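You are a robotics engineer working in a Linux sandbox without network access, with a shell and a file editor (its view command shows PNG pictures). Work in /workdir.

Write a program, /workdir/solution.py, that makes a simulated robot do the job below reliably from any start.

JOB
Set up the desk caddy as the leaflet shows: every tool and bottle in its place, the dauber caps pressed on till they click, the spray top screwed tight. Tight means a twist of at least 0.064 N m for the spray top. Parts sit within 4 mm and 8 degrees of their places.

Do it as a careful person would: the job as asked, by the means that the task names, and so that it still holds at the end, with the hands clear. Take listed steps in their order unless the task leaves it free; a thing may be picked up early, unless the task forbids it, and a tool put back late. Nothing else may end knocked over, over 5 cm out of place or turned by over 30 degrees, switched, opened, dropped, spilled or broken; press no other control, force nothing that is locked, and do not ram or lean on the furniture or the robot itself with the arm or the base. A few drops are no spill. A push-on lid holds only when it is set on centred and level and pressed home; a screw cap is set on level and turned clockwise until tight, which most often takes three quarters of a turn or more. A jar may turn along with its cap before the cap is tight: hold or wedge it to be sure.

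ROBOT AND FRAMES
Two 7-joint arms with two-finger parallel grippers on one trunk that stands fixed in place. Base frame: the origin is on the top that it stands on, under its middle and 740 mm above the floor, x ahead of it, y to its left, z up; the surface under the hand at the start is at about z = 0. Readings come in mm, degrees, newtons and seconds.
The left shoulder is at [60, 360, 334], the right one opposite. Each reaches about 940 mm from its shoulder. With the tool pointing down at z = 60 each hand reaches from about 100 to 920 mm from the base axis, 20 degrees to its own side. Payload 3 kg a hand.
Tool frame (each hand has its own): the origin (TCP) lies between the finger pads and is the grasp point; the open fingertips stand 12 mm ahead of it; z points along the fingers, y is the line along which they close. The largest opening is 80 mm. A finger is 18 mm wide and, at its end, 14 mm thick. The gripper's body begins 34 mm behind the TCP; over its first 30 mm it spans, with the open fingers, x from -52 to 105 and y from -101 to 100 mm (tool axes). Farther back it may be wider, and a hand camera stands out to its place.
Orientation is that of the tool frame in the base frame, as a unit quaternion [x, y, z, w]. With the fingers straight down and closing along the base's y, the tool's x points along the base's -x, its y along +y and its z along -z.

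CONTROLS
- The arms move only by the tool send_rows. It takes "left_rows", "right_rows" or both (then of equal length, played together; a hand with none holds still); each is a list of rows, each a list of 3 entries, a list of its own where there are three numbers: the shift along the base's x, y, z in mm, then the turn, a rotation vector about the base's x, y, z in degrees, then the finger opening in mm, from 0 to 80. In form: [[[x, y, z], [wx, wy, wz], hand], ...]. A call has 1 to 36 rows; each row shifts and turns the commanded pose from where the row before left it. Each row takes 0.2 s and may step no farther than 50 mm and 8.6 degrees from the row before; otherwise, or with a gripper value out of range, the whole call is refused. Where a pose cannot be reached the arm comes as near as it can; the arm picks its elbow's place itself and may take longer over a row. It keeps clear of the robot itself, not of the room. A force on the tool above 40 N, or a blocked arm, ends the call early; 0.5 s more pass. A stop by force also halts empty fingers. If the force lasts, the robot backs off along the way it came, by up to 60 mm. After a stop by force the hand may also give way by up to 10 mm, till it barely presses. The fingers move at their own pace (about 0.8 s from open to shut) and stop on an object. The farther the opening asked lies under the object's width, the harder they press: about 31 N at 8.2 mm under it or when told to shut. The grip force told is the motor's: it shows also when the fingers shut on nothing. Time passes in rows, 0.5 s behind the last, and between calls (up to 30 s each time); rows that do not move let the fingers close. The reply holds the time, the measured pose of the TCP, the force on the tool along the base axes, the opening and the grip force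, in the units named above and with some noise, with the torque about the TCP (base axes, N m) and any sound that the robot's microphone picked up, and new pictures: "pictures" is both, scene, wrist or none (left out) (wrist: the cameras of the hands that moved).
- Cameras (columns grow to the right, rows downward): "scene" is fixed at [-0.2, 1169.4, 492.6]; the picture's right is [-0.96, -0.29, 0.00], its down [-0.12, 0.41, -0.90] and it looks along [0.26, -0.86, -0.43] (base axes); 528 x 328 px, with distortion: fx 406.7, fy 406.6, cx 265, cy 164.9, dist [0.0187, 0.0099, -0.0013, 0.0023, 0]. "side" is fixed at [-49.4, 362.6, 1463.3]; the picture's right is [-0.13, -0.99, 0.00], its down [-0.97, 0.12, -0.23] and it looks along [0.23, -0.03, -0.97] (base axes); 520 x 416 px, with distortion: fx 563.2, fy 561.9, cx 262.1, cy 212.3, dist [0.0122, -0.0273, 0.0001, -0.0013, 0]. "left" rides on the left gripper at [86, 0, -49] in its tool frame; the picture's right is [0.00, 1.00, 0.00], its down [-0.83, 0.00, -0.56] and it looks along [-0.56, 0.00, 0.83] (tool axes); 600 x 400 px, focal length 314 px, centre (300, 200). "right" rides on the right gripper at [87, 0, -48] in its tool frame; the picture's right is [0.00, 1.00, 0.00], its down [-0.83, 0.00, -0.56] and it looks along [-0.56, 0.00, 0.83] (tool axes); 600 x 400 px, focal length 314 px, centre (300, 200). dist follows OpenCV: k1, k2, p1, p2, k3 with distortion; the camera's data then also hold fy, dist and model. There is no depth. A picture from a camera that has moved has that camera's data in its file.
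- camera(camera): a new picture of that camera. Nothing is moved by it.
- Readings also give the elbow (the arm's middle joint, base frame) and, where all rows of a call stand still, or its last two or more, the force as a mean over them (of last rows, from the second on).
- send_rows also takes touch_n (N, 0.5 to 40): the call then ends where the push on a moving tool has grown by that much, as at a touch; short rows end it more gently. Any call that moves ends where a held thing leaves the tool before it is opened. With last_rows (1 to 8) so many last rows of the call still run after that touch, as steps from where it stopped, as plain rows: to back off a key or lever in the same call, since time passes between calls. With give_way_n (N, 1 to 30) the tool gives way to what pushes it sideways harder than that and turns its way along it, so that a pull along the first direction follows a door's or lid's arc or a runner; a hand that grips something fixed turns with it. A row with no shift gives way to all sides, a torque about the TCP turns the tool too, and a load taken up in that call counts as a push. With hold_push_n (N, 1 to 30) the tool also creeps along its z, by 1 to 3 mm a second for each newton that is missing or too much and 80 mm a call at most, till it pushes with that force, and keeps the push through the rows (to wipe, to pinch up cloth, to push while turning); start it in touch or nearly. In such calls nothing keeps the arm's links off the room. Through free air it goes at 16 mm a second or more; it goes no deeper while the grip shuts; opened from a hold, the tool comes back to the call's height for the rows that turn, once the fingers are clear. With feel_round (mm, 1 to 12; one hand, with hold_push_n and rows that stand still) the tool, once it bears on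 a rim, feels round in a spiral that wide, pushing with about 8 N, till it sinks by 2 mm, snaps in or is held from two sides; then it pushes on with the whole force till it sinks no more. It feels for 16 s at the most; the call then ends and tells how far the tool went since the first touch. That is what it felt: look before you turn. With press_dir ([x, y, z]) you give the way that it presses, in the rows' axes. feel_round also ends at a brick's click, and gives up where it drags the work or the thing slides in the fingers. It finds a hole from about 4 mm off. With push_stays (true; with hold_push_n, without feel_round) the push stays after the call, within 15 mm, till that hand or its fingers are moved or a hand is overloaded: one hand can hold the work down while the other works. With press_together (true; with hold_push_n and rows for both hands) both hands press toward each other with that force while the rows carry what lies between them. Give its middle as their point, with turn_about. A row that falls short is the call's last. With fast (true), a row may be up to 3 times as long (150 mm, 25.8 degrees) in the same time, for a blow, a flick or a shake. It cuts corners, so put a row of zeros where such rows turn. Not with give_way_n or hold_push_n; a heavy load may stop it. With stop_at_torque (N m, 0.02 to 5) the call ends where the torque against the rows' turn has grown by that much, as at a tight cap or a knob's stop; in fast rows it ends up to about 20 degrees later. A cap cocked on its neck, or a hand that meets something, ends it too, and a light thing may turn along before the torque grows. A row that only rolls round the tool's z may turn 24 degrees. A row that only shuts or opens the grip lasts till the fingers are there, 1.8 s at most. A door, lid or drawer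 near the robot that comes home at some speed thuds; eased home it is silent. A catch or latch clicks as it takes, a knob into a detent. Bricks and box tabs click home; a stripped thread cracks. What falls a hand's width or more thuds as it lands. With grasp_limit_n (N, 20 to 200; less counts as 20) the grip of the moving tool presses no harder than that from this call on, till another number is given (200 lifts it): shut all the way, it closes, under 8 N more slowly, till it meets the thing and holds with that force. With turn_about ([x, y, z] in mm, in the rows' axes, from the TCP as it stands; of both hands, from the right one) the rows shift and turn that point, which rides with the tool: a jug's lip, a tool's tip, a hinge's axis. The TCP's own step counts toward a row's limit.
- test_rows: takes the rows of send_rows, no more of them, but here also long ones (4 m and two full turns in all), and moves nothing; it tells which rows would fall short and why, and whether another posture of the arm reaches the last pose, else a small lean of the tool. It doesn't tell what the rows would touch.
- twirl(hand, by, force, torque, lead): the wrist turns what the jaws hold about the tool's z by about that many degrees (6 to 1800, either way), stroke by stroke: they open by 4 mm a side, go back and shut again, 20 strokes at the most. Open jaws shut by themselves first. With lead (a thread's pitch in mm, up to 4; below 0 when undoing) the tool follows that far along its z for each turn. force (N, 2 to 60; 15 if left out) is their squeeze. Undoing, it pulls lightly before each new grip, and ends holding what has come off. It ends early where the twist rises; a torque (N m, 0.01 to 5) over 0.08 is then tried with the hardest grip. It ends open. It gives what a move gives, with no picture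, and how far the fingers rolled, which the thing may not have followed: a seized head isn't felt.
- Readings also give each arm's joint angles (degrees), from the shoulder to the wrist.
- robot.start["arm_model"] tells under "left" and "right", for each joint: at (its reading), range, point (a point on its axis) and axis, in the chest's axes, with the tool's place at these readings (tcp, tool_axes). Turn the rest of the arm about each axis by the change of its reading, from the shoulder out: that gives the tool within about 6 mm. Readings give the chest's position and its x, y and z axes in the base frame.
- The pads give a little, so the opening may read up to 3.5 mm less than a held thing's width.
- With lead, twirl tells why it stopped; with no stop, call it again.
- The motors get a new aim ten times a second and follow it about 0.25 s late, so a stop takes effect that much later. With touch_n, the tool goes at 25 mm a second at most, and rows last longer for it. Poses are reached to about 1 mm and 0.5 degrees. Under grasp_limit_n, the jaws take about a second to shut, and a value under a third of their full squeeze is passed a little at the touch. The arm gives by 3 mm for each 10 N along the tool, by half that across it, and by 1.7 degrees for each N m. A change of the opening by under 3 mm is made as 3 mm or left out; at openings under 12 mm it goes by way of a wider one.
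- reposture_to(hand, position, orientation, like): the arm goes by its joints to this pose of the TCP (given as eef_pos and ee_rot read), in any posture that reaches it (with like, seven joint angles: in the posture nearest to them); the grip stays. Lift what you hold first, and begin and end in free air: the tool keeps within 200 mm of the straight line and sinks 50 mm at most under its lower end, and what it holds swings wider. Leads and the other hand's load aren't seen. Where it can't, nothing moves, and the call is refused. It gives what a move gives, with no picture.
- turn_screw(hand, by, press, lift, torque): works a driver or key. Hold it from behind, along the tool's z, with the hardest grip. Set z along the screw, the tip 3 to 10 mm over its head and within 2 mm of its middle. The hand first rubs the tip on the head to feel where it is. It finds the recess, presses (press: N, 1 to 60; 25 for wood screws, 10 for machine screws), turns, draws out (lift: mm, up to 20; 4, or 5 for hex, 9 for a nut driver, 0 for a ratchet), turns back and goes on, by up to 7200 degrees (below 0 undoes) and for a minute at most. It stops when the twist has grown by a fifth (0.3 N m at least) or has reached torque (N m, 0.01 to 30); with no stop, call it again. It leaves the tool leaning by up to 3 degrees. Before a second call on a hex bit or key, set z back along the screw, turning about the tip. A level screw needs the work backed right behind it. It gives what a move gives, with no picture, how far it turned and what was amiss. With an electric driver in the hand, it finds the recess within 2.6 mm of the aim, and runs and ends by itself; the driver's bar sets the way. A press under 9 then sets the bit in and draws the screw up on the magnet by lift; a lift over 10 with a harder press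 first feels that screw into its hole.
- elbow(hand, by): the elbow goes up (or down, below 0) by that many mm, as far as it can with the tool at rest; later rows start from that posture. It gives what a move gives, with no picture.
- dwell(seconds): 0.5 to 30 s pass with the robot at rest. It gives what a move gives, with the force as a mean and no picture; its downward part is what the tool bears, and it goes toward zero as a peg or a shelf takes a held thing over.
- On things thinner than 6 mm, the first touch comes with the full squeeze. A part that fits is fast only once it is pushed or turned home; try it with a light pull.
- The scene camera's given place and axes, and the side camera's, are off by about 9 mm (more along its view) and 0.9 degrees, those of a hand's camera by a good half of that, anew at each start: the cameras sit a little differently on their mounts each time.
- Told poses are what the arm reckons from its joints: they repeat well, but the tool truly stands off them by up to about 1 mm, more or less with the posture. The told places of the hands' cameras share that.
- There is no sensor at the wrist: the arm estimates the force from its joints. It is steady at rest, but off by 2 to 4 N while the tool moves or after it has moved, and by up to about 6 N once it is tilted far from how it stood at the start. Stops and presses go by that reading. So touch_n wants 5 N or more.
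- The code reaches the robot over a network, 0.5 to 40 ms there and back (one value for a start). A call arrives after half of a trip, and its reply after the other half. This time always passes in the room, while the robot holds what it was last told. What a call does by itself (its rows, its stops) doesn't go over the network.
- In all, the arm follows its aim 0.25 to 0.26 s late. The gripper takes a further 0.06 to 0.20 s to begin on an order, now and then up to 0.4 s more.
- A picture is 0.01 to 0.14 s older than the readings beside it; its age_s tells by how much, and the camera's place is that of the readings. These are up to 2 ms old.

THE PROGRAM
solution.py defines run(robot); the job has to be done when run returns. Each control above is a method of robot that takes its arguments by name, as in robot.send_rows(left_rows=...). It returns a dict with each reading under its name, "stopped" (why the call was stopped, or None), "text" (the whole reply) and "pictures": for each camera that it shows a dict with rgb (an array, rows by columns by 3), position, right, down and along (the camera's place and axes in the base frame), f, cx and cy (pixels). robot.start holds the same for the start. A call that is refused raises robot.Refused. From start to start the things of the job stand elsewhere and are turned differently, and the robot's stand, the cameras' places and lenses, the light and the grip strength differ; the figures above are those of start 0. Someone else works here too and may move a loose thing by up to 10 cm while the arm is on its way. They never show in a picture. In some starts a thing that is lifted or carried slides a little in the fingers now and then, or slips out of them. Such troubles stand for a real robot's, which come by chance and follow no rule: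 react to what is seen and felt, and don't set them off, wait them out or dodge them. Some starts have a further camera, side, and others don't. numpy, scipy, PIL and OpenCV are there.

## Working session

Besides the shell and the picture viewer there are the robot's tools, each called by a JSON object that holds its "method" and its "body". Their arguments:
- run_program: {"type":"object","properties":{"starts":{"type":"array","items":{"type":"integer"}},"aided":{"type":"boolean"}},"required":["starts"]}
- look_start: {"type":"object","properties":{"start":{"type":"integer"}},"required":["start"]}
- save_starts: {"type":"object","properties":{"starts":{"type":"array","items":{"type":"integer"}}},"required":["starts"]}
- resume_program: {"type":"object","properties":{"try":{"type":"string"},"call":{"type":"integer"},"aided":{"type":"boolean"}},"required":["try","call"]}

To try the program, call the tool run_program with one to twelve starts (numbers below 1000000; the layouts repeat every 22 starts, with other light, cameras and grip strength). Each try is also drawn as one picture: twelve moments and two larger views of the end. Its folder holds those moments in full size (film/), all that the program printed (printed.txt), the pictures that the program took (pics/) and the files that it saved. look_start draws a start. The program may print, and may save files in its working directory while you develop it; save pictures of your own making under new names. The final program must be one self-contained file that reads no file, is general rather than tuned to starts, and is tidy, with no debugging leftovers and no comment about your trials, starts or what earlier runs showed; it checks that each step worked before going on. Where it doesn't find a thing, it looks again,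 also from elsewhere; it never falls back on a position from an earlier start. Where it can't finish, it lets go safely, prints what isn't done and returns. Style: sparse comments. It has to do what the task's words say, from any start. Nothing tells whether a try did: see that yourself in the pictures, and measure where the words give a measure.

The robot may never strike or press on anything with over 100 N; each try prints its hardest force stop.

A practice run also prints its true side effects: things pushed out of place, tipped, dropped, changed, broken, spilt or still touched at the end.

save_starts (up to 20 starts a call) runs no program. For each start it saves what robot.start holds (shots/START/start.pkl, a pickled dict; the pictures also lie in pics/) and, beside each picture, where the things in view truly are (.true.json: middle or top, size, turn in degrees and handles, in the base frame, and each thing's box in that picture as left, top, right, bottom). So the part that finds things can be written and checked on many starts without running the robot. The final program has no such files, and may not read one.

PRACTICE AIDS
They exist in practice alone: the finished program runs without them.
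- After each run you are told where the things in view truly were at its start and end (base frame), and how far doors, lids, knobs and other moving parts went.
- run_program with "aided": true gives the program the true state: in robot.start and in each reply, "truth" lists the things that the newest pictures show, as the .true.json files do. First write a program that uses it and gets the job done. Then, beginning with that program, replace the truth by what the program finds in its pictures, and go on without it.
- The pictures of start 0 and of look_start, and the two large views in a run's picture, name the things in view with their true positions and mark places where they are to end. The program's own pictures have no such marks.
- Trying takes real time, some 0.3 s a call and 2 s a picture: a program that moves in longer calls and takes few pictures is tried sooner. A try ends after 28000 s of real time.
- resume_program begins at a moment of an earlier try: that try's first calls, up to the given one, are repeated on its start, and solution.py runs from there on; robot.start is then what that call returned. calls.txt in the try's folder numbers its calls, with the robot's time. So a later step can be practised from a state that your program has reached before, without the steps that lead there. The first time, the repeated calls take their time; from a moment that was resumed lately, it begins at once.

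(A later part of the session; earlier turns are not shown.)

{"method": "run_program", "body": {"starts": [410,426,427,437,440,441,443,444,445,446,447,450], "aided": true}}

```text
start 410: the program ran to its end; ended at 198 s after 89 calls; force stops 0; side effects: caddy sprayer is still touched; picture: runs/046_start410/film.png
truly, at the start (base frame, mm): desk caddy middle [313.0, 327.0, 15.0], turned -89.0 degrees; spotted cup middle [520.0, 654.0, 39.0], turned -123.0 degrees; dome brush middle [424.0, 39.0, 28.0], turned -85.0 degrees; caddy divider middle [441.0, 180.0, 44.0], turned -99.0 degrees; pocket ruler middle [254.0, 640.0, 16.0], turned 171.0 degrees; paper creaser middle [343.0, 635.0, 17.0], turned 171.0 degrees; black dauber middle [506.0, -19.0, 39.0], turned 178.0 degrees; teal dauber middle [454.0, 388.0, 39.0], turned 74.0 degrees; pink dauber middle [224.0, 23.0, 39.0], turned 102.0 degrees; spritz bottle middle [86.0, 136.0, 40.0], turned -17.0 degrees; mini mister middle [269.0, -43.0, 41.0], turned 163.0 degrees; stamp scrubber middle [180.0, 208.0, 31.0], turned 60.0 degrees; mop brush middle [209.0, 640.0, 20.0], turned 170.0 degrees; glue pen middle [301.0, 646.0, 20.0], turned 171.0 degrees; detail brush middle [386.0, 620.0, 19.0], turned 171.0 degrees; dauber cap middle [214.0, 130.0, 10.0], turned 2.0 degrees
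truly, at the end (base frame, mm): desk caddy middle [313.0, 327.0, 15.0], turned -89.0 degrees; spotted cup middle [520.0, 654.0, 39.0], turned -123.0 degrees; dome brush middle [424.0, 39.0, 28.0], turned -85.0 degrees; caddy divider middle [441.0, 180.0, 44.0], turned -99.0 degrees; pocket ruler middle [254.0, 640.0, 16.0], turned 171.0 degrees; paper creaser middle [343.0, 635.0, 17.0], turned 171.0 degrees; black dauber middle [506.0, -19.0, 39.0], turned 178.0 degrees; teal dauber middle [454.0, 388.0, 39.0], turned 74.0 degrees; pink dauber middle [224.0, 23.0, 39.0], turned 102.0 degrees; spritz bottle middle [86.0, 136.0, 40.0], turned -17.0 degrees; mini mister middle [269.0, -43.0, 41.0], turned 163.0 degrees; stamp scrubber middle [180.0, 208.0, 31.0], turned 60.0 degrees; mop brush middle [209.0, 640.0, 20.0], turned 170.0 degrees; glue pen middle [301.0, 646.0, 20.0], turned 171.0 degrees; detail brush middle [386.0, 620.0, 19.0], turned 171.0 degrees; dauber cap middle [214.0, 130.0, 10.0], turned 2.0 degrees
CRASH TypeError("can't multiply sequence by non-int of type 'numpy.bool'")

start 426: the program ran to its end; ended at 154 s after 81 calls; force stops 0; side effects: caddy sprayer is still touched; picture: runs/046_start426/film.png
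truly, at the start (base frame, mm): desk caddy middle [308.0, -70.0, 15.0], turned -90.0 degrees; spotted cup middle [468.0, 65.0, 39.0], turned -137.0 degrees; dome brush middle [272.0, -314.0, 28.0], turned 155.0 degrees; caddy divider middle [478.0, -177.0, 44.0], turned -81.0 degrees; pocket ruler middle [189.0, 203.0, 16.0], turned 176.0 degrees; paper creaser middle [278.0, 207.0, 17.0], turned 176.0 degrees; black dauber middle [594.0, -400.0, 39.0], turned 40.0 degrees; teal dauber middle [502.0, -312.0, 39.0], turned -61.0 degrees; pink dauber middle [295.0, -438.0, 39.0], turned 33.0 degrees; spritz bottle middle [402.0, -256.0, 40.0], turned 66.0 degrees; mini mister middle [300.0, -248.0, 41.0], turned 122.0 degrees; stamp scrubber middle [229.0, -406.0, 31.0], turned -123.0 degrees; mop brush middle [144.0, 198.0, 20.0], turned 176.0 degrees; glue pen middle [235.0, 214.0, 20.0], turned 176.0 degrees; detail brush middle [322.0, 196.0, 19.0], turned 176.0 degrees; dauber cap middle [162.0, -115.0, 10.0], turned 85.0 degrees
truly, at the end (base frame, mm): desk caddy middle [308.0, -70.0, 15.0], turned -90.0 degrees; spotted cup middle [468.0, 65.0, 39.0], turned -137.0 degrees; dome brush middle [272.0, -314.0, 28.0], turned 155.0 degrees; caddy divider middle [478.0, -177.0, 44.0], turned -81.0 degrees; pocket ruler middle [189.0, 203.0, 16.0], turned 176.0 degrees; paper creaser middle [278.0, 207.0, 17.0], turned 176.0 degrees; black dauber middle [594.0, -400.0, 39.0], turned 40.0 degrees; teal dauber middle [502.0, -312.0, 39.0], turned -61.0 degrees; pink dauber middle [295.0, -438.0, 39.0], turned 33.0 degrees; spritz bottle middle [402.0, -256.0, 40.0], turned 66.0 degrees; mini mister middle [300.0, -248.0, 41.0], turned 122.0 degrees; stamp scrubber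 middle [229.0, -406.0, 31.0], turned -123.0 degrees; mop brush middle [144.0, 198.0, 20.0], turned 176.0 degrees; glue pen middle [235.0, 214.0, 20.0], turned 176.0 degrees; detail brush middle [322.0, 196.0, 19.0], turned 176.0 degrees; dauber cap middle [162.0, -115.0, 10.0], turned 85.0 degrees
CRASH TypeError("can't multiply sequence by non-int of type 'numpy.bool'")

start 427: the program ran to its end; ended at 233 s after 112 calls; force stops 0; side effects: caddy black is still touched; picture: runs/046_start427/film.png
truly, at the start (base frame, mm): desk caddy middle [308.0, 230.0, 15.0], turned -90.0 degrees; spotted cup middle [602.0, 489.0, 39.0], turned -107.0 degrees; dome brush middle [450.0, 229.0, 28.0], turned 142.0 degrees; caddy divider middle [442.0, 62.0, 44.0], turned -106.0 degrees; pocket ruler middle [346.0, 522.0, 16.0], turned 163.0 degrees; paper creaser middle [433.0, 506.0, 17.0], turned 163.0 degrees; black dauber middle [341.0, 32.0, 39.0], turned -20.0 degrees; teal dauber middle [453.0, -82.0, 39.0], turned 22.0 degrees; pink dauber middle [151.0, -168.0, 39.0], turned 25.0 degrees; spritz bottle middle [155.0, 119.0, 40.0], turned -62.0 degrees; mini mister middle [254.0, 21.0, 41.0], turned -61.0 degrees; stamp scrubber middle [297.0, -70.0, 31.0], turned -82.0 degrees; mop brush middle [301.0, 528.0, 20.0], turned 163.0 degrees; glue pen middle [393.0, 522.0, 20.0], turned 163.0 degrees; detail brush middle [474.0, 485.0, 19.0], turned 163.0 degrees; dauber cap middle [169.0, -97.0, 10.0], turned -63.0 degrees
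truly, at the end (base frame, mm): desk caddy middle [308.0, 230.0, 15.0], turned -90.0 degrees; spotted cup middle [602.0, 489.0, 39.0], turned -107.0 degrees; dome brush middle [450.0, 229.0, 28.0], turned 142.0 degrees; caddy divider middle [308.0, 250.0, 46.0], turned -180.0 degrees; pocket ruler middle [346.0, 522.0, 16.0], turned 163.0 degrees; paper creaser middle [433.0, 506.0, 17.0], turned 163.0 degrees; black dauber middle [340.0, 31.0, 82.0], turned -20.0 degrees; teal dauber middle [453.0, -82.0, 39.0], turned 22.0 degrees; pink dauber middle [151.0, -168.0, 39.0], turned 25.0 degrees; spritz bottle middle [155.0, 119.0, 40.0], turned -62.0 degrees; mini mister middle [254.0, 21.0, 41.0], turned -61.0 degrees; stamp scrubber middle [297.0, -70.0, 31.0], turned -82.0 degrees; mop brush middle [301.0, 528.0, 20.0], turned 163.0 degrees; glue pen middle [393.0, 522.0, 20.0], turned 163.0 degrees; detail brush middle [474.0, 485.0, 19.0], turned 163.0 degrees; dauber cap middle [169.0, -97.0, 10.0], turned -63.0 degrees
CRASH TypeError("can't multiply sequence by non-int of type 'numpy.bool'")

start 437: the program ran to its end; ended at 165 s after 79 calls; force stops 0; side effects: caddy sprayer is still touched; picture: runs/046_start437/film.png
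truly, at the start (base frame, mm): desk caddy middle [316.0, 442.0, 15.0], turned -85.0 degrees; spotted cup middle [470.0, 539.0, 39.0], turned 3.0 degrees; dome brush middle [489.0, 221.0, 28.0], turned -89.0 degrees; caddy divider middle [459.0, 385.0, 44.0], turned -91.0 degrees; pocket ruler middle [224.0, 726.0, 16.0], turned 171.0 degrees; paper creaser middle [313.0, 723.0, 17.0], turned 171.0 degrees; black dauber middle [272.0, 61.0, 39.0], turned 46.0 degrees; teal dauber middle [325.0, 140.0, 39.0], turned 111.0 degrees; pink dauber middle [436.0, 129.0, 39.0], turned 134.0 degrees; spritz bottle middle [288.0, 252.0, 40.0], turned 27.0 degrees; mini mister middle [610.0, 157.0, 41.0], turned -51.0 degrees; stamp scrubber middle [639.0, 269.0, 31.0], turned -1.0 degrees; mop brush middle [179.0, 725.0, 20.0], turned 171.0 degrees; glue pen middle [271.0, 733.0, 20.0], turned 171.0 degrees; detail brush middle [356.0, 708.0, 19.0], turned 171.0 degrees; dauber cap middle [160.0, 243.0, 10.0], turned -12.0 degrees
truly, at the end (base frame, mm): desk caddy middle [316.0, 442.0, 15.0], turned -85.0 degrees; spotted cup middle [470.0, 539.0, 39.0], turned 3.0 degrees; dome brush middle [489.0, 221.0, 28.0], turned -89.0 degrees; caddy divider middle [459.0, 385.0, 44.0], turned -91.0 degrees; pocket ruler middle [224.0, 726.0, 16.0], turned 171.0 degrees; paper creaser middle [313.0, 723.0, 17.0], turned 171.0 degrees; black dauber middle [272.0, 61.0, 39.0], turned 46.0 degrees; teal dauber middle [325.0, 140.0, 39.0], turned 111.0 degrees; pink dauber middle [436.0, 129.0, 39.0], turned 134.0 degrees; spritz bottle middle [288.0, 252.0, 40.0], turned 27.0 degrees; mini mister middle [610.0, 157.0, 41.0], turned -51.0 degrees; stamp scrubber middle [639.0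, 269.0, 31.0], turned -1.0 degrees; mop brush middle [179.0, 725.0, 20.0], turned 171.0 degrees; glue pen middle [271.0, 733.0, 20.0], turned 171.0 degrees; detail brush middle [356.0, 708.0, 19.0], turned 171.0 degrees; dauber cap middle [160.0, 243.0, 10.0], turned -12.0 degrees
CRASH TypeError("can't multiply sequence by non-int of type 'numpy.bool'")

start 440: the program ran to its end; ended at 151 s after 73 calls; force stops 0; side effects: caddy black cap is still touched; picture: runs/046_start440/film.png
truly, at the start (base frame, mm): desk caddy middle [320.0, 344.0, 15.0], turned -91.0 degrees; spotted cup middle [456.0, 462.0, 39.0], turned -85.0 degrees; dome brush middle [184.0, 210.0, 28.0], turned -17.0 degrees; caddy divider middle [444.0, 296.0, 44.0], turned -86.0 degrees; pocket ruler middle [256.0, 636.0, 16.0], turned 176.0 degrees; paper creaser middle [345.0, 639.0, 17.0], turned 176.0 degrees; black dauber middle [443.0, -27.0, 39.0], turned 28.0 degrees; teal dauber middle [500.0, 126.0, 39.0], turned -143.0 degrees; pink dauber middle [519.0, 32.0, 39.0], turned -134.0 degrees; spritz bottle middle [530.0, -115.0, 40.0], turned -2.0 degrees; mini mister middle [437.0, 168.0, 41.0], turned -65.0 degrees; stamp scrubber middle [340.0, 137.0, 31.0], turned 5.0 degrees; mop brush middle [211.0, 632.0, 20.0], turned 176.0 degrees; glue pen middle [302.0, 646.0, 20.0], turned 176.0 degrees; detail brush middle [389.0, 629.0, 19.0], turned 176.0 degrees; dauber cap middle [159.0, 444.0, 10.0], turned 11.0 degrees
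truly, at the end (base frame, mm): desk caddy middle [320.0, 344.0, 15.0], turned -91.0 degrees; spotted cup middle [456.0, 462.0, 39.0], turned -85.0 degrees; dome brush middle [184.0, 210.0, 28.0], turned -17.0 degrees; caddy divider middle [444.0, 296.0, 44.0], turned -86.0 degrees; pocket ruler middle [256.0, 636.0, 16.0], turned 176.0 degrees; paper creaser middle [345.0, 639.0, 17.0], turned 176.0 degrees; black dauber middle [443.0, -27.0, 39.0], turned 28.0 degrees; teal dauber middle [500.0, 126.0, 39.0], turned -143.0 degrees; pink dauber middle [519.0, 32.0, 39.0], turned -134.0 degrees; spritz bottle middle [530.0, -115.0, 40.0], turned -2.0 degrees; mini mister middle [437.0, 168.0, 41.0], turned -65.0 degrees; stamp scrubber middle [340.0, 137.0, 31.0], turned 5.0 degrees; mop brush middle [211.0, 632.0, 20.0], turned 176.0 degrees; glue pen middle [302.0, 646.0, 20.0], turned 176.0 degrees; detail brush middle [389.0, 629.0, 19.0], turned 176.0 degrees; dauber cap middle [159.0, 445.0, 30.0], turned 12.0 degrees
CRASH TypeError("can't multiply sequence by non-int of type 'numpy.bool'")

start 441: the program ran to its end; ended at 170 s after 76 calls; force stops 0; side effects: caddy black cap is still touched; picture: runs/046_start441/film.png
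truly, at the start (base frame, mm): desk caddy middle [305.0, 309.0, 15.0], turned -91.0 degrees; spotted cup middle [456.0, 420.0, 39.0], turned -149.0 degrees; dome brush middle [135.0, 230.0, 28.0], turned 2.0 degrees; caddy divider middle [489.0, 257.0, 44.0], turned -82.0 degrees; pocket ruler middle [227.0, 643.0, 16.0], turned 176.0 degrees; paper creaser middle [315.0, 647.0, 17.0], turned 176.0 degrees; black dauber middle [384.0, -54.0, 39.0], turned 49.0 degrees; teal dauber middle [491.0, 104.0, 39.0], turned 56.0 degrees; pink dauber middle [494.0, 45.0, 39.0], turned 171.0 degrees; spritz bottle middle [138.0, 70.0, 40.0], turned 7.0 degrees; mini mister middle [126.0, 131.0, 41.0], turned 119.0 degrees; stamp scrubber middle [530.0, -35.0, 31.0], turned -82.0 degrees; mop brush middle [182.0, 638.0, 20.0], turned 176.0 degrees; glue pen middle [273.0, 654.0, 20.0], turned 176.0 degrees; detail brush middle [360.0, 637.0, 19.0], turned 176.0 degrees; dauber cap middle [182.0, 311.0, 10.0], turned 16.0 degrees
truly, at the end (base frame, mm): desk caddy middle [305.0, 309.0, 15.0], turned -91.0 degrees; spotted cup middle [456.0, 420.0, 39.0], turned -149.0 degrees; dome brush middle [135.0, 230.0, 28.0], turned 2.0 degrees; caddy divider middle [489.0, 257.0, 44.0], turned -82.0 degrees; pocket ruler middle [227.0, 643.0, 16.0], turned 176.0 degrees; paper creaser middle [315.0, 647.0, 17.0], turned 176.0 degrees; black dauber middle [384.0, -54.0, 39.0], turned 49.0 degrees; teal dauber middle [491.0, 104.0, 39.0], turned 56.0 degrees; pink dauber middle [494.0, 45.0, 39.0], turned 171.0 degrees; spritz bottle middle [138.0, 70.0, 40.0], turned 7.0 degrees; mini mister middle [126.0, 131.0, 41.0], turned 119.0 degrees; stamp scrubber middle [530.0, -35.0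, 31.0], turned -82.0 degrees; glue pen middle [273.0, 654.0, 20.0], turned 176.0 degrees; detail brush middle [360.0, 637.0, 19.0], turned 176.0 degrees; dauber cap middle [182.0, 311.0, 30.0], turned 16.0 degrees; dauber cap middle [240.0, 82.0, 10.0], turned 39.0 degrees
CRASH TypeError("can't multiply sequence by non-int of type 'numpy.bool'")

start 443: the program ran to its end; ended at 230 s after 104 calls; force stops 0; side effects: caddy black is still touched; picture: runs/046_start443/film.png
truly, at the start (base frame, mm): desk caddy middle [323.0, 143.0, 15.0], turned -95.0 degrees; spotted cup middle [598.0, 391.0, 39.0], turned 138.0 degrees; dome brush middle [304.0, -95.0, 28.0], turned 55.0 degrees; caddy divider middle [470.0, 20.0, 44.0], turned -97.0 degrees; pocket ruler middle [366.0, 443.0, 16.0], turned 165.0 degrees; paper creaser middle [454.0, 430.0, 17.0], turned 165.0 degrees; black dauber middle [487.0, -236.0, 39.0], turned 23.0 degrees; teal dauber middle [184.0, -18.0, 39.0], turned 93.0 degrees; pink dauber middle [448.0, -145.0, 39.0], turned 163.0 degrees; spritz bottle middle [68.0, -160.0, 40.0], turned 94.0 degrees; mini mister middle [215.0, -125.0, 41.0], turned 42.0 degrees; stamp scrubber middle [253.0, -212.0, 31.0], turned 161.0 degrees; mop brush middle [321.0, 447.0, 20.0], turned 165.0 degrees; glue pen middle [413.0, 445.0, 20.0], turned 165.0 degrees; detail brush middle [496.0, 411.0, 19.0], turned 165.0 degrees; dauber cap middle [157.0, 168.0, 10.0], turned 170.0 degrees
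truly, at the end (base frame, mm): desk caddy middle [323.0, 143.0, 15.0], turned -95.0 degrees; spotted cup middle [598.0, 391.0, 39.0], turned 138.0 degrees; dome brush middle [304.0, -95.0, 28.0], turned 55.0 degrees; caddy divider middle [326.0, 163.0, 46.0], turned 175.0 degrees; pocket ruler middle [366.0, 443.0, 16.0], turned 165.0 degrees; paper creaser middle [454.0, 430.0, 17.0], turned 165.0 degrees; black dauber middle [487.0, -235.0, 74.0], turned 23.0 degrees; teal dauber middle [184.0, -18.0, 39.0], turned 93.0 degrees; pink dauber middle [448.0, -145.0, 39.0], turned 163.0 degrees; spritz bottle middle [68.0, -160.0, 40.0], turned 94.0 degrees; mini mister middle [215.0, -125.0, 41.0], turned 42.0 degrees; stamp scrubber middle [253.0, -212.0, 31.0], turned 161.0 degrees; mop brush middle [321.0, 447.0, 20.0], turned 165.0 degrees; glue pen middle [413.0, 445.0, 20.0], turned 165.0 degrees; detail brush middle [496.0, 411.0, 19.0], turned 165.0 degrees; dauber cap middle [157.0, 168.0, 10.0], turned 170.0 degrees
CRASH TypeError("can't multiply sequence by non-int of type 'numpy.bool'")

start 444: the program ran to its end; ended at 153 s after 72 calls; force stops 0; side effects: caddy mister is still touched; picture: runs/046_start444/film.png
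truly, at the start (base frame, mm): desk caddy middle [316.0, 223.0, 15.0], turned -90.0 degrees; spotted cup middle [463.0, 13.0, 39.0], turned -94.0 degrees; dome brush middle [189.0, 138.0, 28.0], turned 103.0 degrees; caddy divider middle [479.0, 223.0, 44.0], turned -87.0 degrees; pocket ruler middle [222.0, 528.0, 16.0], turned 147.0 degrees; paper creaser middle [301.0, 489.0, 17.0], turned 147.0 degrees; black dauber middle [100.0, -56.0, 39.0], turned 172.0 degrees; teal dauber middle [182.0, 291.0, 39.0], turned -96.0 degrees; pink dauber middle [473.0, -98.0, 39.0], turned -145.0 degrees; spritz bottle middle [312.0, -48.0, 40.0], turned -140.0 degrees; mini mister middle [371.0, -79.0, 41.0], turned -130.0 degrees; stamp scrubber middle [228.0, -126.0, 31.0], turned 159.0 degrees; mop brush middle [180.0, 546.0, 20.0], turned 147.0 degrees; glue pen middle [267.0, 515.0, 20.0], turned 147.0 degrees; detail brush middle [335.0, 458.0, 19.0], turned 147.0 degrees; dauber cap middle [354.0, 22.0, 10.0], turned 134.0 degrees
truly, at the end (base frame, mm): desk caddy middle [316.0, 223.0, 15.0], turned -90.0 degrees; spotted cup middle [463.0, 13.0, 39.0], turned -94.0 degrees; dome brush middle [189.0, 138.0, 28.0], turned 103.0 degrees; caddy divider middle [479.0, 223.0, 44.0], turned -87.0 degrees; pocket ruler middle [222.0, 528.0, 16.0], turned 147.0 degrees; paper creaser middle [301.0, 489.0, 17.0], turned 147.0 degrees; black dauber middle [100.0, -56.0, 39.0], turned 172.0 degrees; teal dauber middle [182.0, 291.0, 39.0], turned -96.0 degrees; pink dauber middle [473.0, -98.0, 39.0], turned -145.0 degrees; spritz bottle middle [312.0, -48.0, 40.0], turned -140.0 degrees; mini mister middle [372.0, -79.0, 77.0], turned -130.0 degrees; stamp scrubber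 middle [228.0, -126.0, 31.0], turned 159.0 degrees; mop brush middle [180.0, 546.0, 20.0], turned 147.0 degrees; glue pen middle [267.0, 515.0, 20.0], turned 147.0 degrees; detail brush middle [335.0, 458.0, 19.0], turned 147.0 degrees; dauber cap middle [354.0, 22.0, 10.0], turned 134.0 degrees
CRASH TypeError("can't multiply sequence by non-int of type 'numpy.bool'")

start 445: the program ran to its end; ended at 150 s after 72 calls; force stops 0; side effects: caddy sprayer is still touched; picture: runs/046_start445/film.png
truly, at the start (base frame, mm): desk caddy middle [318.0, 140.0, 15.0], turned -92.0 degrees; spotted cup middle [116.0, 183.0, 39.0], turned -44.0 degrees; dome brush middle [330.0, -67.0, 28.0], turned -20.0 degrees; caddy divider middle [443.0, 90.0, 44.0], turned -92.0 degrees; pocket ruler middle [304.0, 433.0, 16.0], turned 177.0 degrees; paper creaser middle [393.0, 439.0, 17.0], turned 177.0 degrees; black dauber middle [328.0, -181.0, 39.0], turned 1.0 degrees; teal dauber middle [424.0, -80.0, 39.0], turned -75.0 degrees; pink dauber middle [614.0, -107.0, 39.0], turned 57.0 degrees; spritz bottle middle [195.0, 30.0, 40.0], turned 127.0 degrees; mini mister middle [497.0, -154.0, 41.0], turned -14.0 degrees; stamp scrubber middle [164.0, -221.0, 31.0], turned -81.0 degrees; mop brush middle [259.0, 428.0, 20.0], turned 177.0 degrees; glue pen middle [350.0, 445.0, 20.0], turned 177.0 degrees; detail brush middle [437.0, 429.0, 19.0], turned 177.0 degrees; dauber cap middle [363.0, -238.0, 10.0], turned -39.0 degrees
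truly, at the end (base frame, mm): desk caddy middle [318.0, 140.0, 15.0], turned -92.0 degrees; spotted cup middle [116.0, 183.0, 39.0], turned -44.0 degrees; dome brush middle [330.0, -67.0, 28.0], turned -20.0 degrees; caddy divider middle [443.0, 90.0, 44.0], turned -92.0 degrees; pocket ruler middle [304.0, 433.0, 16.0], turned 177.0 degrees; paper creaser middle [393.0, 439.0, 17.0], turned 177.0 degrees; black dauber middle [328.0, -181.0, 39.0], turned 1.0 degrees; teal dauber middle [424.0, -80.0, 39.0], turned -75.0 degrees; pink dauber middle [614.0, -107.0, 39.0], turned 57.0 degrees; spritz bottle middle [195.0, 30.0, 40.0], turned 127.0 degrees; mini mister middle [497.0, -154.0, 41.0], turned -14.0 degrees; stamp scrubber middle [164.0, -221.0, 31.0], turned -81.0 degrees; mop brush middle [259.0, 428.0, 20.0], turned 177.0 degrees; glue pen middle [350.0, 445.0, 20.0], turned 177.0 degrees; detail brush middle [437.0, 429.0, 19.0], turned 177.0 degrees; dauber cap middle [363.0, -238.0, 10.0], turned -39.0 degrees
CRASH TypeError("can't multiply sequence by non-int of type 'numpy.bool'")

start 446: the program ran to its end; ended at 233 s after 113 calls; force stops 0; side effects: caddy black is still touched; picture: runs/046_start446/film.png
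truly, at the start (base frame, mm): desk caddy middle [308.0, 228.0, 15.0], turned -104.0 degrees; spotted cup middle [482.0, 303.0, 39.0], turned -110.0 degrees; dome brush middle [237.0, -10.0, 28.0], turned -140.0 degrees; caddy divider middle [458.0, 160.0, 44.0], turned -90.0 degrees; pocket ruler middle [378.0, 537.0, 16.0], turned 172.0 degrees; paper creaser middle [467.0, 534.0, 17.0], turned 172.0 degrees; black dauber middle [510.0, 171.0, 39.0], turned 178.0 degrees; teal dauber middle [250.0, -108.0, 39.0], turned 5.0 degrees; pink dauber middle [397.0, -86.0, 39.0], turned 16.0 degrees; spritz bottle middle [554.0, -20.0, 40.0], turned -118.0 degrees; mini mister middle [331.0, -21.0, 41.0], turned -166.0 degrees; stamp scrubber middle [633.0, -75.0, 31.0], turned -97.0 degrees; mop brush middle [333.0, 537.0, 20.0], turned 172.0 degrees; glue pen middle [425.0, 544.0, 20.0], turned 172.0 degrees; detail brush middle [511.0, 520.0, 19.0], turned 172.0 degrees; dauber cap middle [31.0, 133.0, 10.0], turned -87.0 degrees
truly, at the end (base frame, mm): desk caddy middle [308.0, 228.0, 15.0], turned -104.0 degrees; spotted cup middle [482.0, 303.0, 39.0], turned -110.0 degrees; dome brush middle [237.0, -10.0, 28.0], turned -140.0 degrees; caddy divider middle [313.0, 247.0, 46.0], turned -15.0 degrees; pocket ruler middle [378.0, 537.0, 16.0], turned 172.0 degrees; paper creaser middle [467.0, 534.0, 17.0], turned 172.0 degrees; black dauber middle [510.0, 171.0, 74.0], turned 178.0 degrees; teal dauber middle [250.0, -108.0, 39.0], turned 5.0 degrees; pink dauber middle [397.0, -86.0, 39.0], turned 16.0 degrees; spritz bottle middle [554.0, -20.0, 40.0], turned -118.0 degrees; mini mister middle [331.0, -21.0, 41.0], turned -166.0 degrees; stamp scrubber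 middle [633.0, -75.0, 31.0], turned -97.0 degrees; mop brush middle [333.0, 537.0, 20.0], turned 172.0 degrees; glue pen middle [425.0, 544.0, 20.0], turned 172.0 degrees; detail brush middle [511.0, 520.0, 19.0], turned 172.0 degrees; dauber cap middle [31.0, 133.0, 10.0], turned -87.0 degrees
CRASH TypeError("can't multiply sequence by non-int of type 'numpy.bool'")

start 447: the program ran to its end; ended at 261 s after 132 calls; force stops 0; side effects: caddy black is still touched; picture: runs/046_start447/film.png
truly, at the start (base frame, mm): desk caddy middle [329.0, 39.0, 15.0], turned -95.0 degrees; spotted cup middle [485.0, 165.0, 39.0], turned -105.0 degrees; dome brush middle [146.0, -172.0, 28.0], turned 178.0 degrees; caddy divider middle [467.0, 21.0, 44.0], turned -87.0 degrees; pocket ruler middle [305.0, 352.0, 16.0], turned 169.0 degrees; paper creaser middle [393.0, 345.0, 17.0], turned 169.0 degrees; black dauber middle [478.0, -377.0, 39.0], turned -170.0 degrees; teal dauber middle [377.0, -177.0, 39.0], turned 176.0 degrees; pink dauber middle [422.0, -333.0, 39.0], turned -7.0 degrees; spritz bottle middle [149.0, -1.0, 40.0], turned 169.0 degrees; mini mister middle [393.0, -267.0, 41.0], turned 113.0 degrees; stamp scrubber middle [439.0, -211.0, 31.0], turned -48.0 degrees; mop brush middle [259.0, 353.0, 20.0], turned 169.0 degrees; glue pen middle [352.0, 357.0, 20.0], turned 169.0 degrees; detail brush middle [436.0, 329.0, 19.0], turned 169.0 degrees; dauber cap middle [153.0, 90.0, 10.0], turned 124.0 degrees
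truly, at the end (base frame, mm): desk caddy middle [329.0, 39.0, 15.0], turned -95.0 degrees; spotted cup middle [485.0, 165.0, 39.0], turned -105.0 degrees; dome brush middle [146.0, -172.0, 28.0], turned 178.0 degrees; caddy divider middle [331.0, 58.0, 46.0], turned -5.0 degrees; pocket ruler middle [305.0, 352.0, 16.0], turned 169.0 degrees; paper creaser middle [393.0, 345.0, 17.0], turned 169.0 degrees; black dauber middle [478.0, -377.0, 74.0], turned -169.0 degrees; teal dauber middle [377.0, -177.0, 39.0], turned 176.0 degrees; pink dauber middle [422.0, -333.0, 39.0], turned -7.0 degrees; spritz bottle middle [149.0, -1.0, 40.0], turned 169.0 degrees; mini mister middle [393.0, -267.0, 41.0], turned 113.0 degrees; stamp scrubber middle [439.0, -211.0, 31.0], turned -48.0 degrees; mop brush middle [259.0, 353.0, 20.0], turned 169.0 degrees; glue pen middle [352.0, 357.0, 20.0], turned 169.0 degrees; detail brush middle [436.0, 329.0, 19.0], turned 169.0 degrees; dauber cap middle [153.0, 90.0, 10.0], turned 124.0 degrees
CRASH TypeError("can't multiply sequence by non-int of type 'numpy.bool'")

start 450: the program ran to its end; ended at 232 s after 126 calls; force stops 0; side effects: caddy black is still touched; picture: runs/046_start450/film.png
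truly, at the start (base frame, mm): desk caddy middle [253.0, 280.0, 15.0], turned -90.0 degrees; spotted cup middle [395.0, 358.0, 39.0], turned -67.0 degrees; dome brush middle [21.0, 97.0, 28.0], turned -47.0 degrees; caddy divider middle [371.0, 220.0, 44.0], turned -88.0 degrees; pocket ruler middle [214.0, 558.0, 16.0], turned -154.0 degrees; paper creaser middle [289.0, 606.0, 17.0], turned -154.0 degrees; black dauber middle [234.0, -87.0, 39.0], turned 2.0 degrees; teal dauber middle [375.0, -45.0, 39.0], turned 100.0 degrees; pink dauber middle [122.0, 228.0, 39.0], turned -27.0 degrees; spritz bottle middle [195.0, -23.0, 40.0], turned -86.0 degrees; mini mister middle [376.0, 10.0, 41.0], turned -153.0 degrees; stamp scrubber middle [134.0, 152.0, 31.0], turned -41.0 degrees; mop brush middle [177.0, 532.0, 20.0], turned -154.0 degrees; glue pen middle [249.0, 591.0, 20.0], turned -154.0 degrees; detail brush middle [333.0, 619.0, 19.0], turned -154.0 degrees; dauber cap middle [278.0, 94.0, 10.0], turned -6.0 degrees
truly, at the end (base frame, mm): desk caddy middle [253.0, 279.0, 15.0], turned -90.0 degrees; spotted cup middle [395.0, 358.0, 39.0], turned -67.0 degrees; dome brush middle [21.0, 97.0, 28.0], turned -47.0 degrees; caddy divider middle [254.0, 299.0, 46.0], turned 0.0 degrees; pocket ruler middle [214.0, 558.0, 16.0], turned -154.0 degrees; paper creaser middle [289.0, 606.0, 17.0], turned -154.0 degrees; black dauber middle [235.0, -87.0, 83.0], turned 2.0 degrees; teal dauber middle [375.0, -45.0, 39.0], turned 100.0 degrees; pink dauber middle [122.0, 228.0, 39.0], turned -27.0 degrees; spritz bottle middle [195.0, -23.0, 40.0], turned -86.0 degrees; mini mister middle [376.0, 10.0, 41.0], turned -153.0 degrees; stamp scrubber middle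 [134.0, 152.0, 31.0], turned -41.0 degrees; mop brush middle [177.0, 532.0, 20.0], turned -154.0 degrees; glue pen middle [249.0, 591.0, 20.0], turned -154.0 degrees; detail brush middle [333.0, 619.0, 19.0], turned -154.0 degrees; dauber cap middle [278.0, 94.0, 10.0], turned -6.0 degrees
CRASH TypeError("can't multiply sequence by non-int of type 'numpy.bool'")
```

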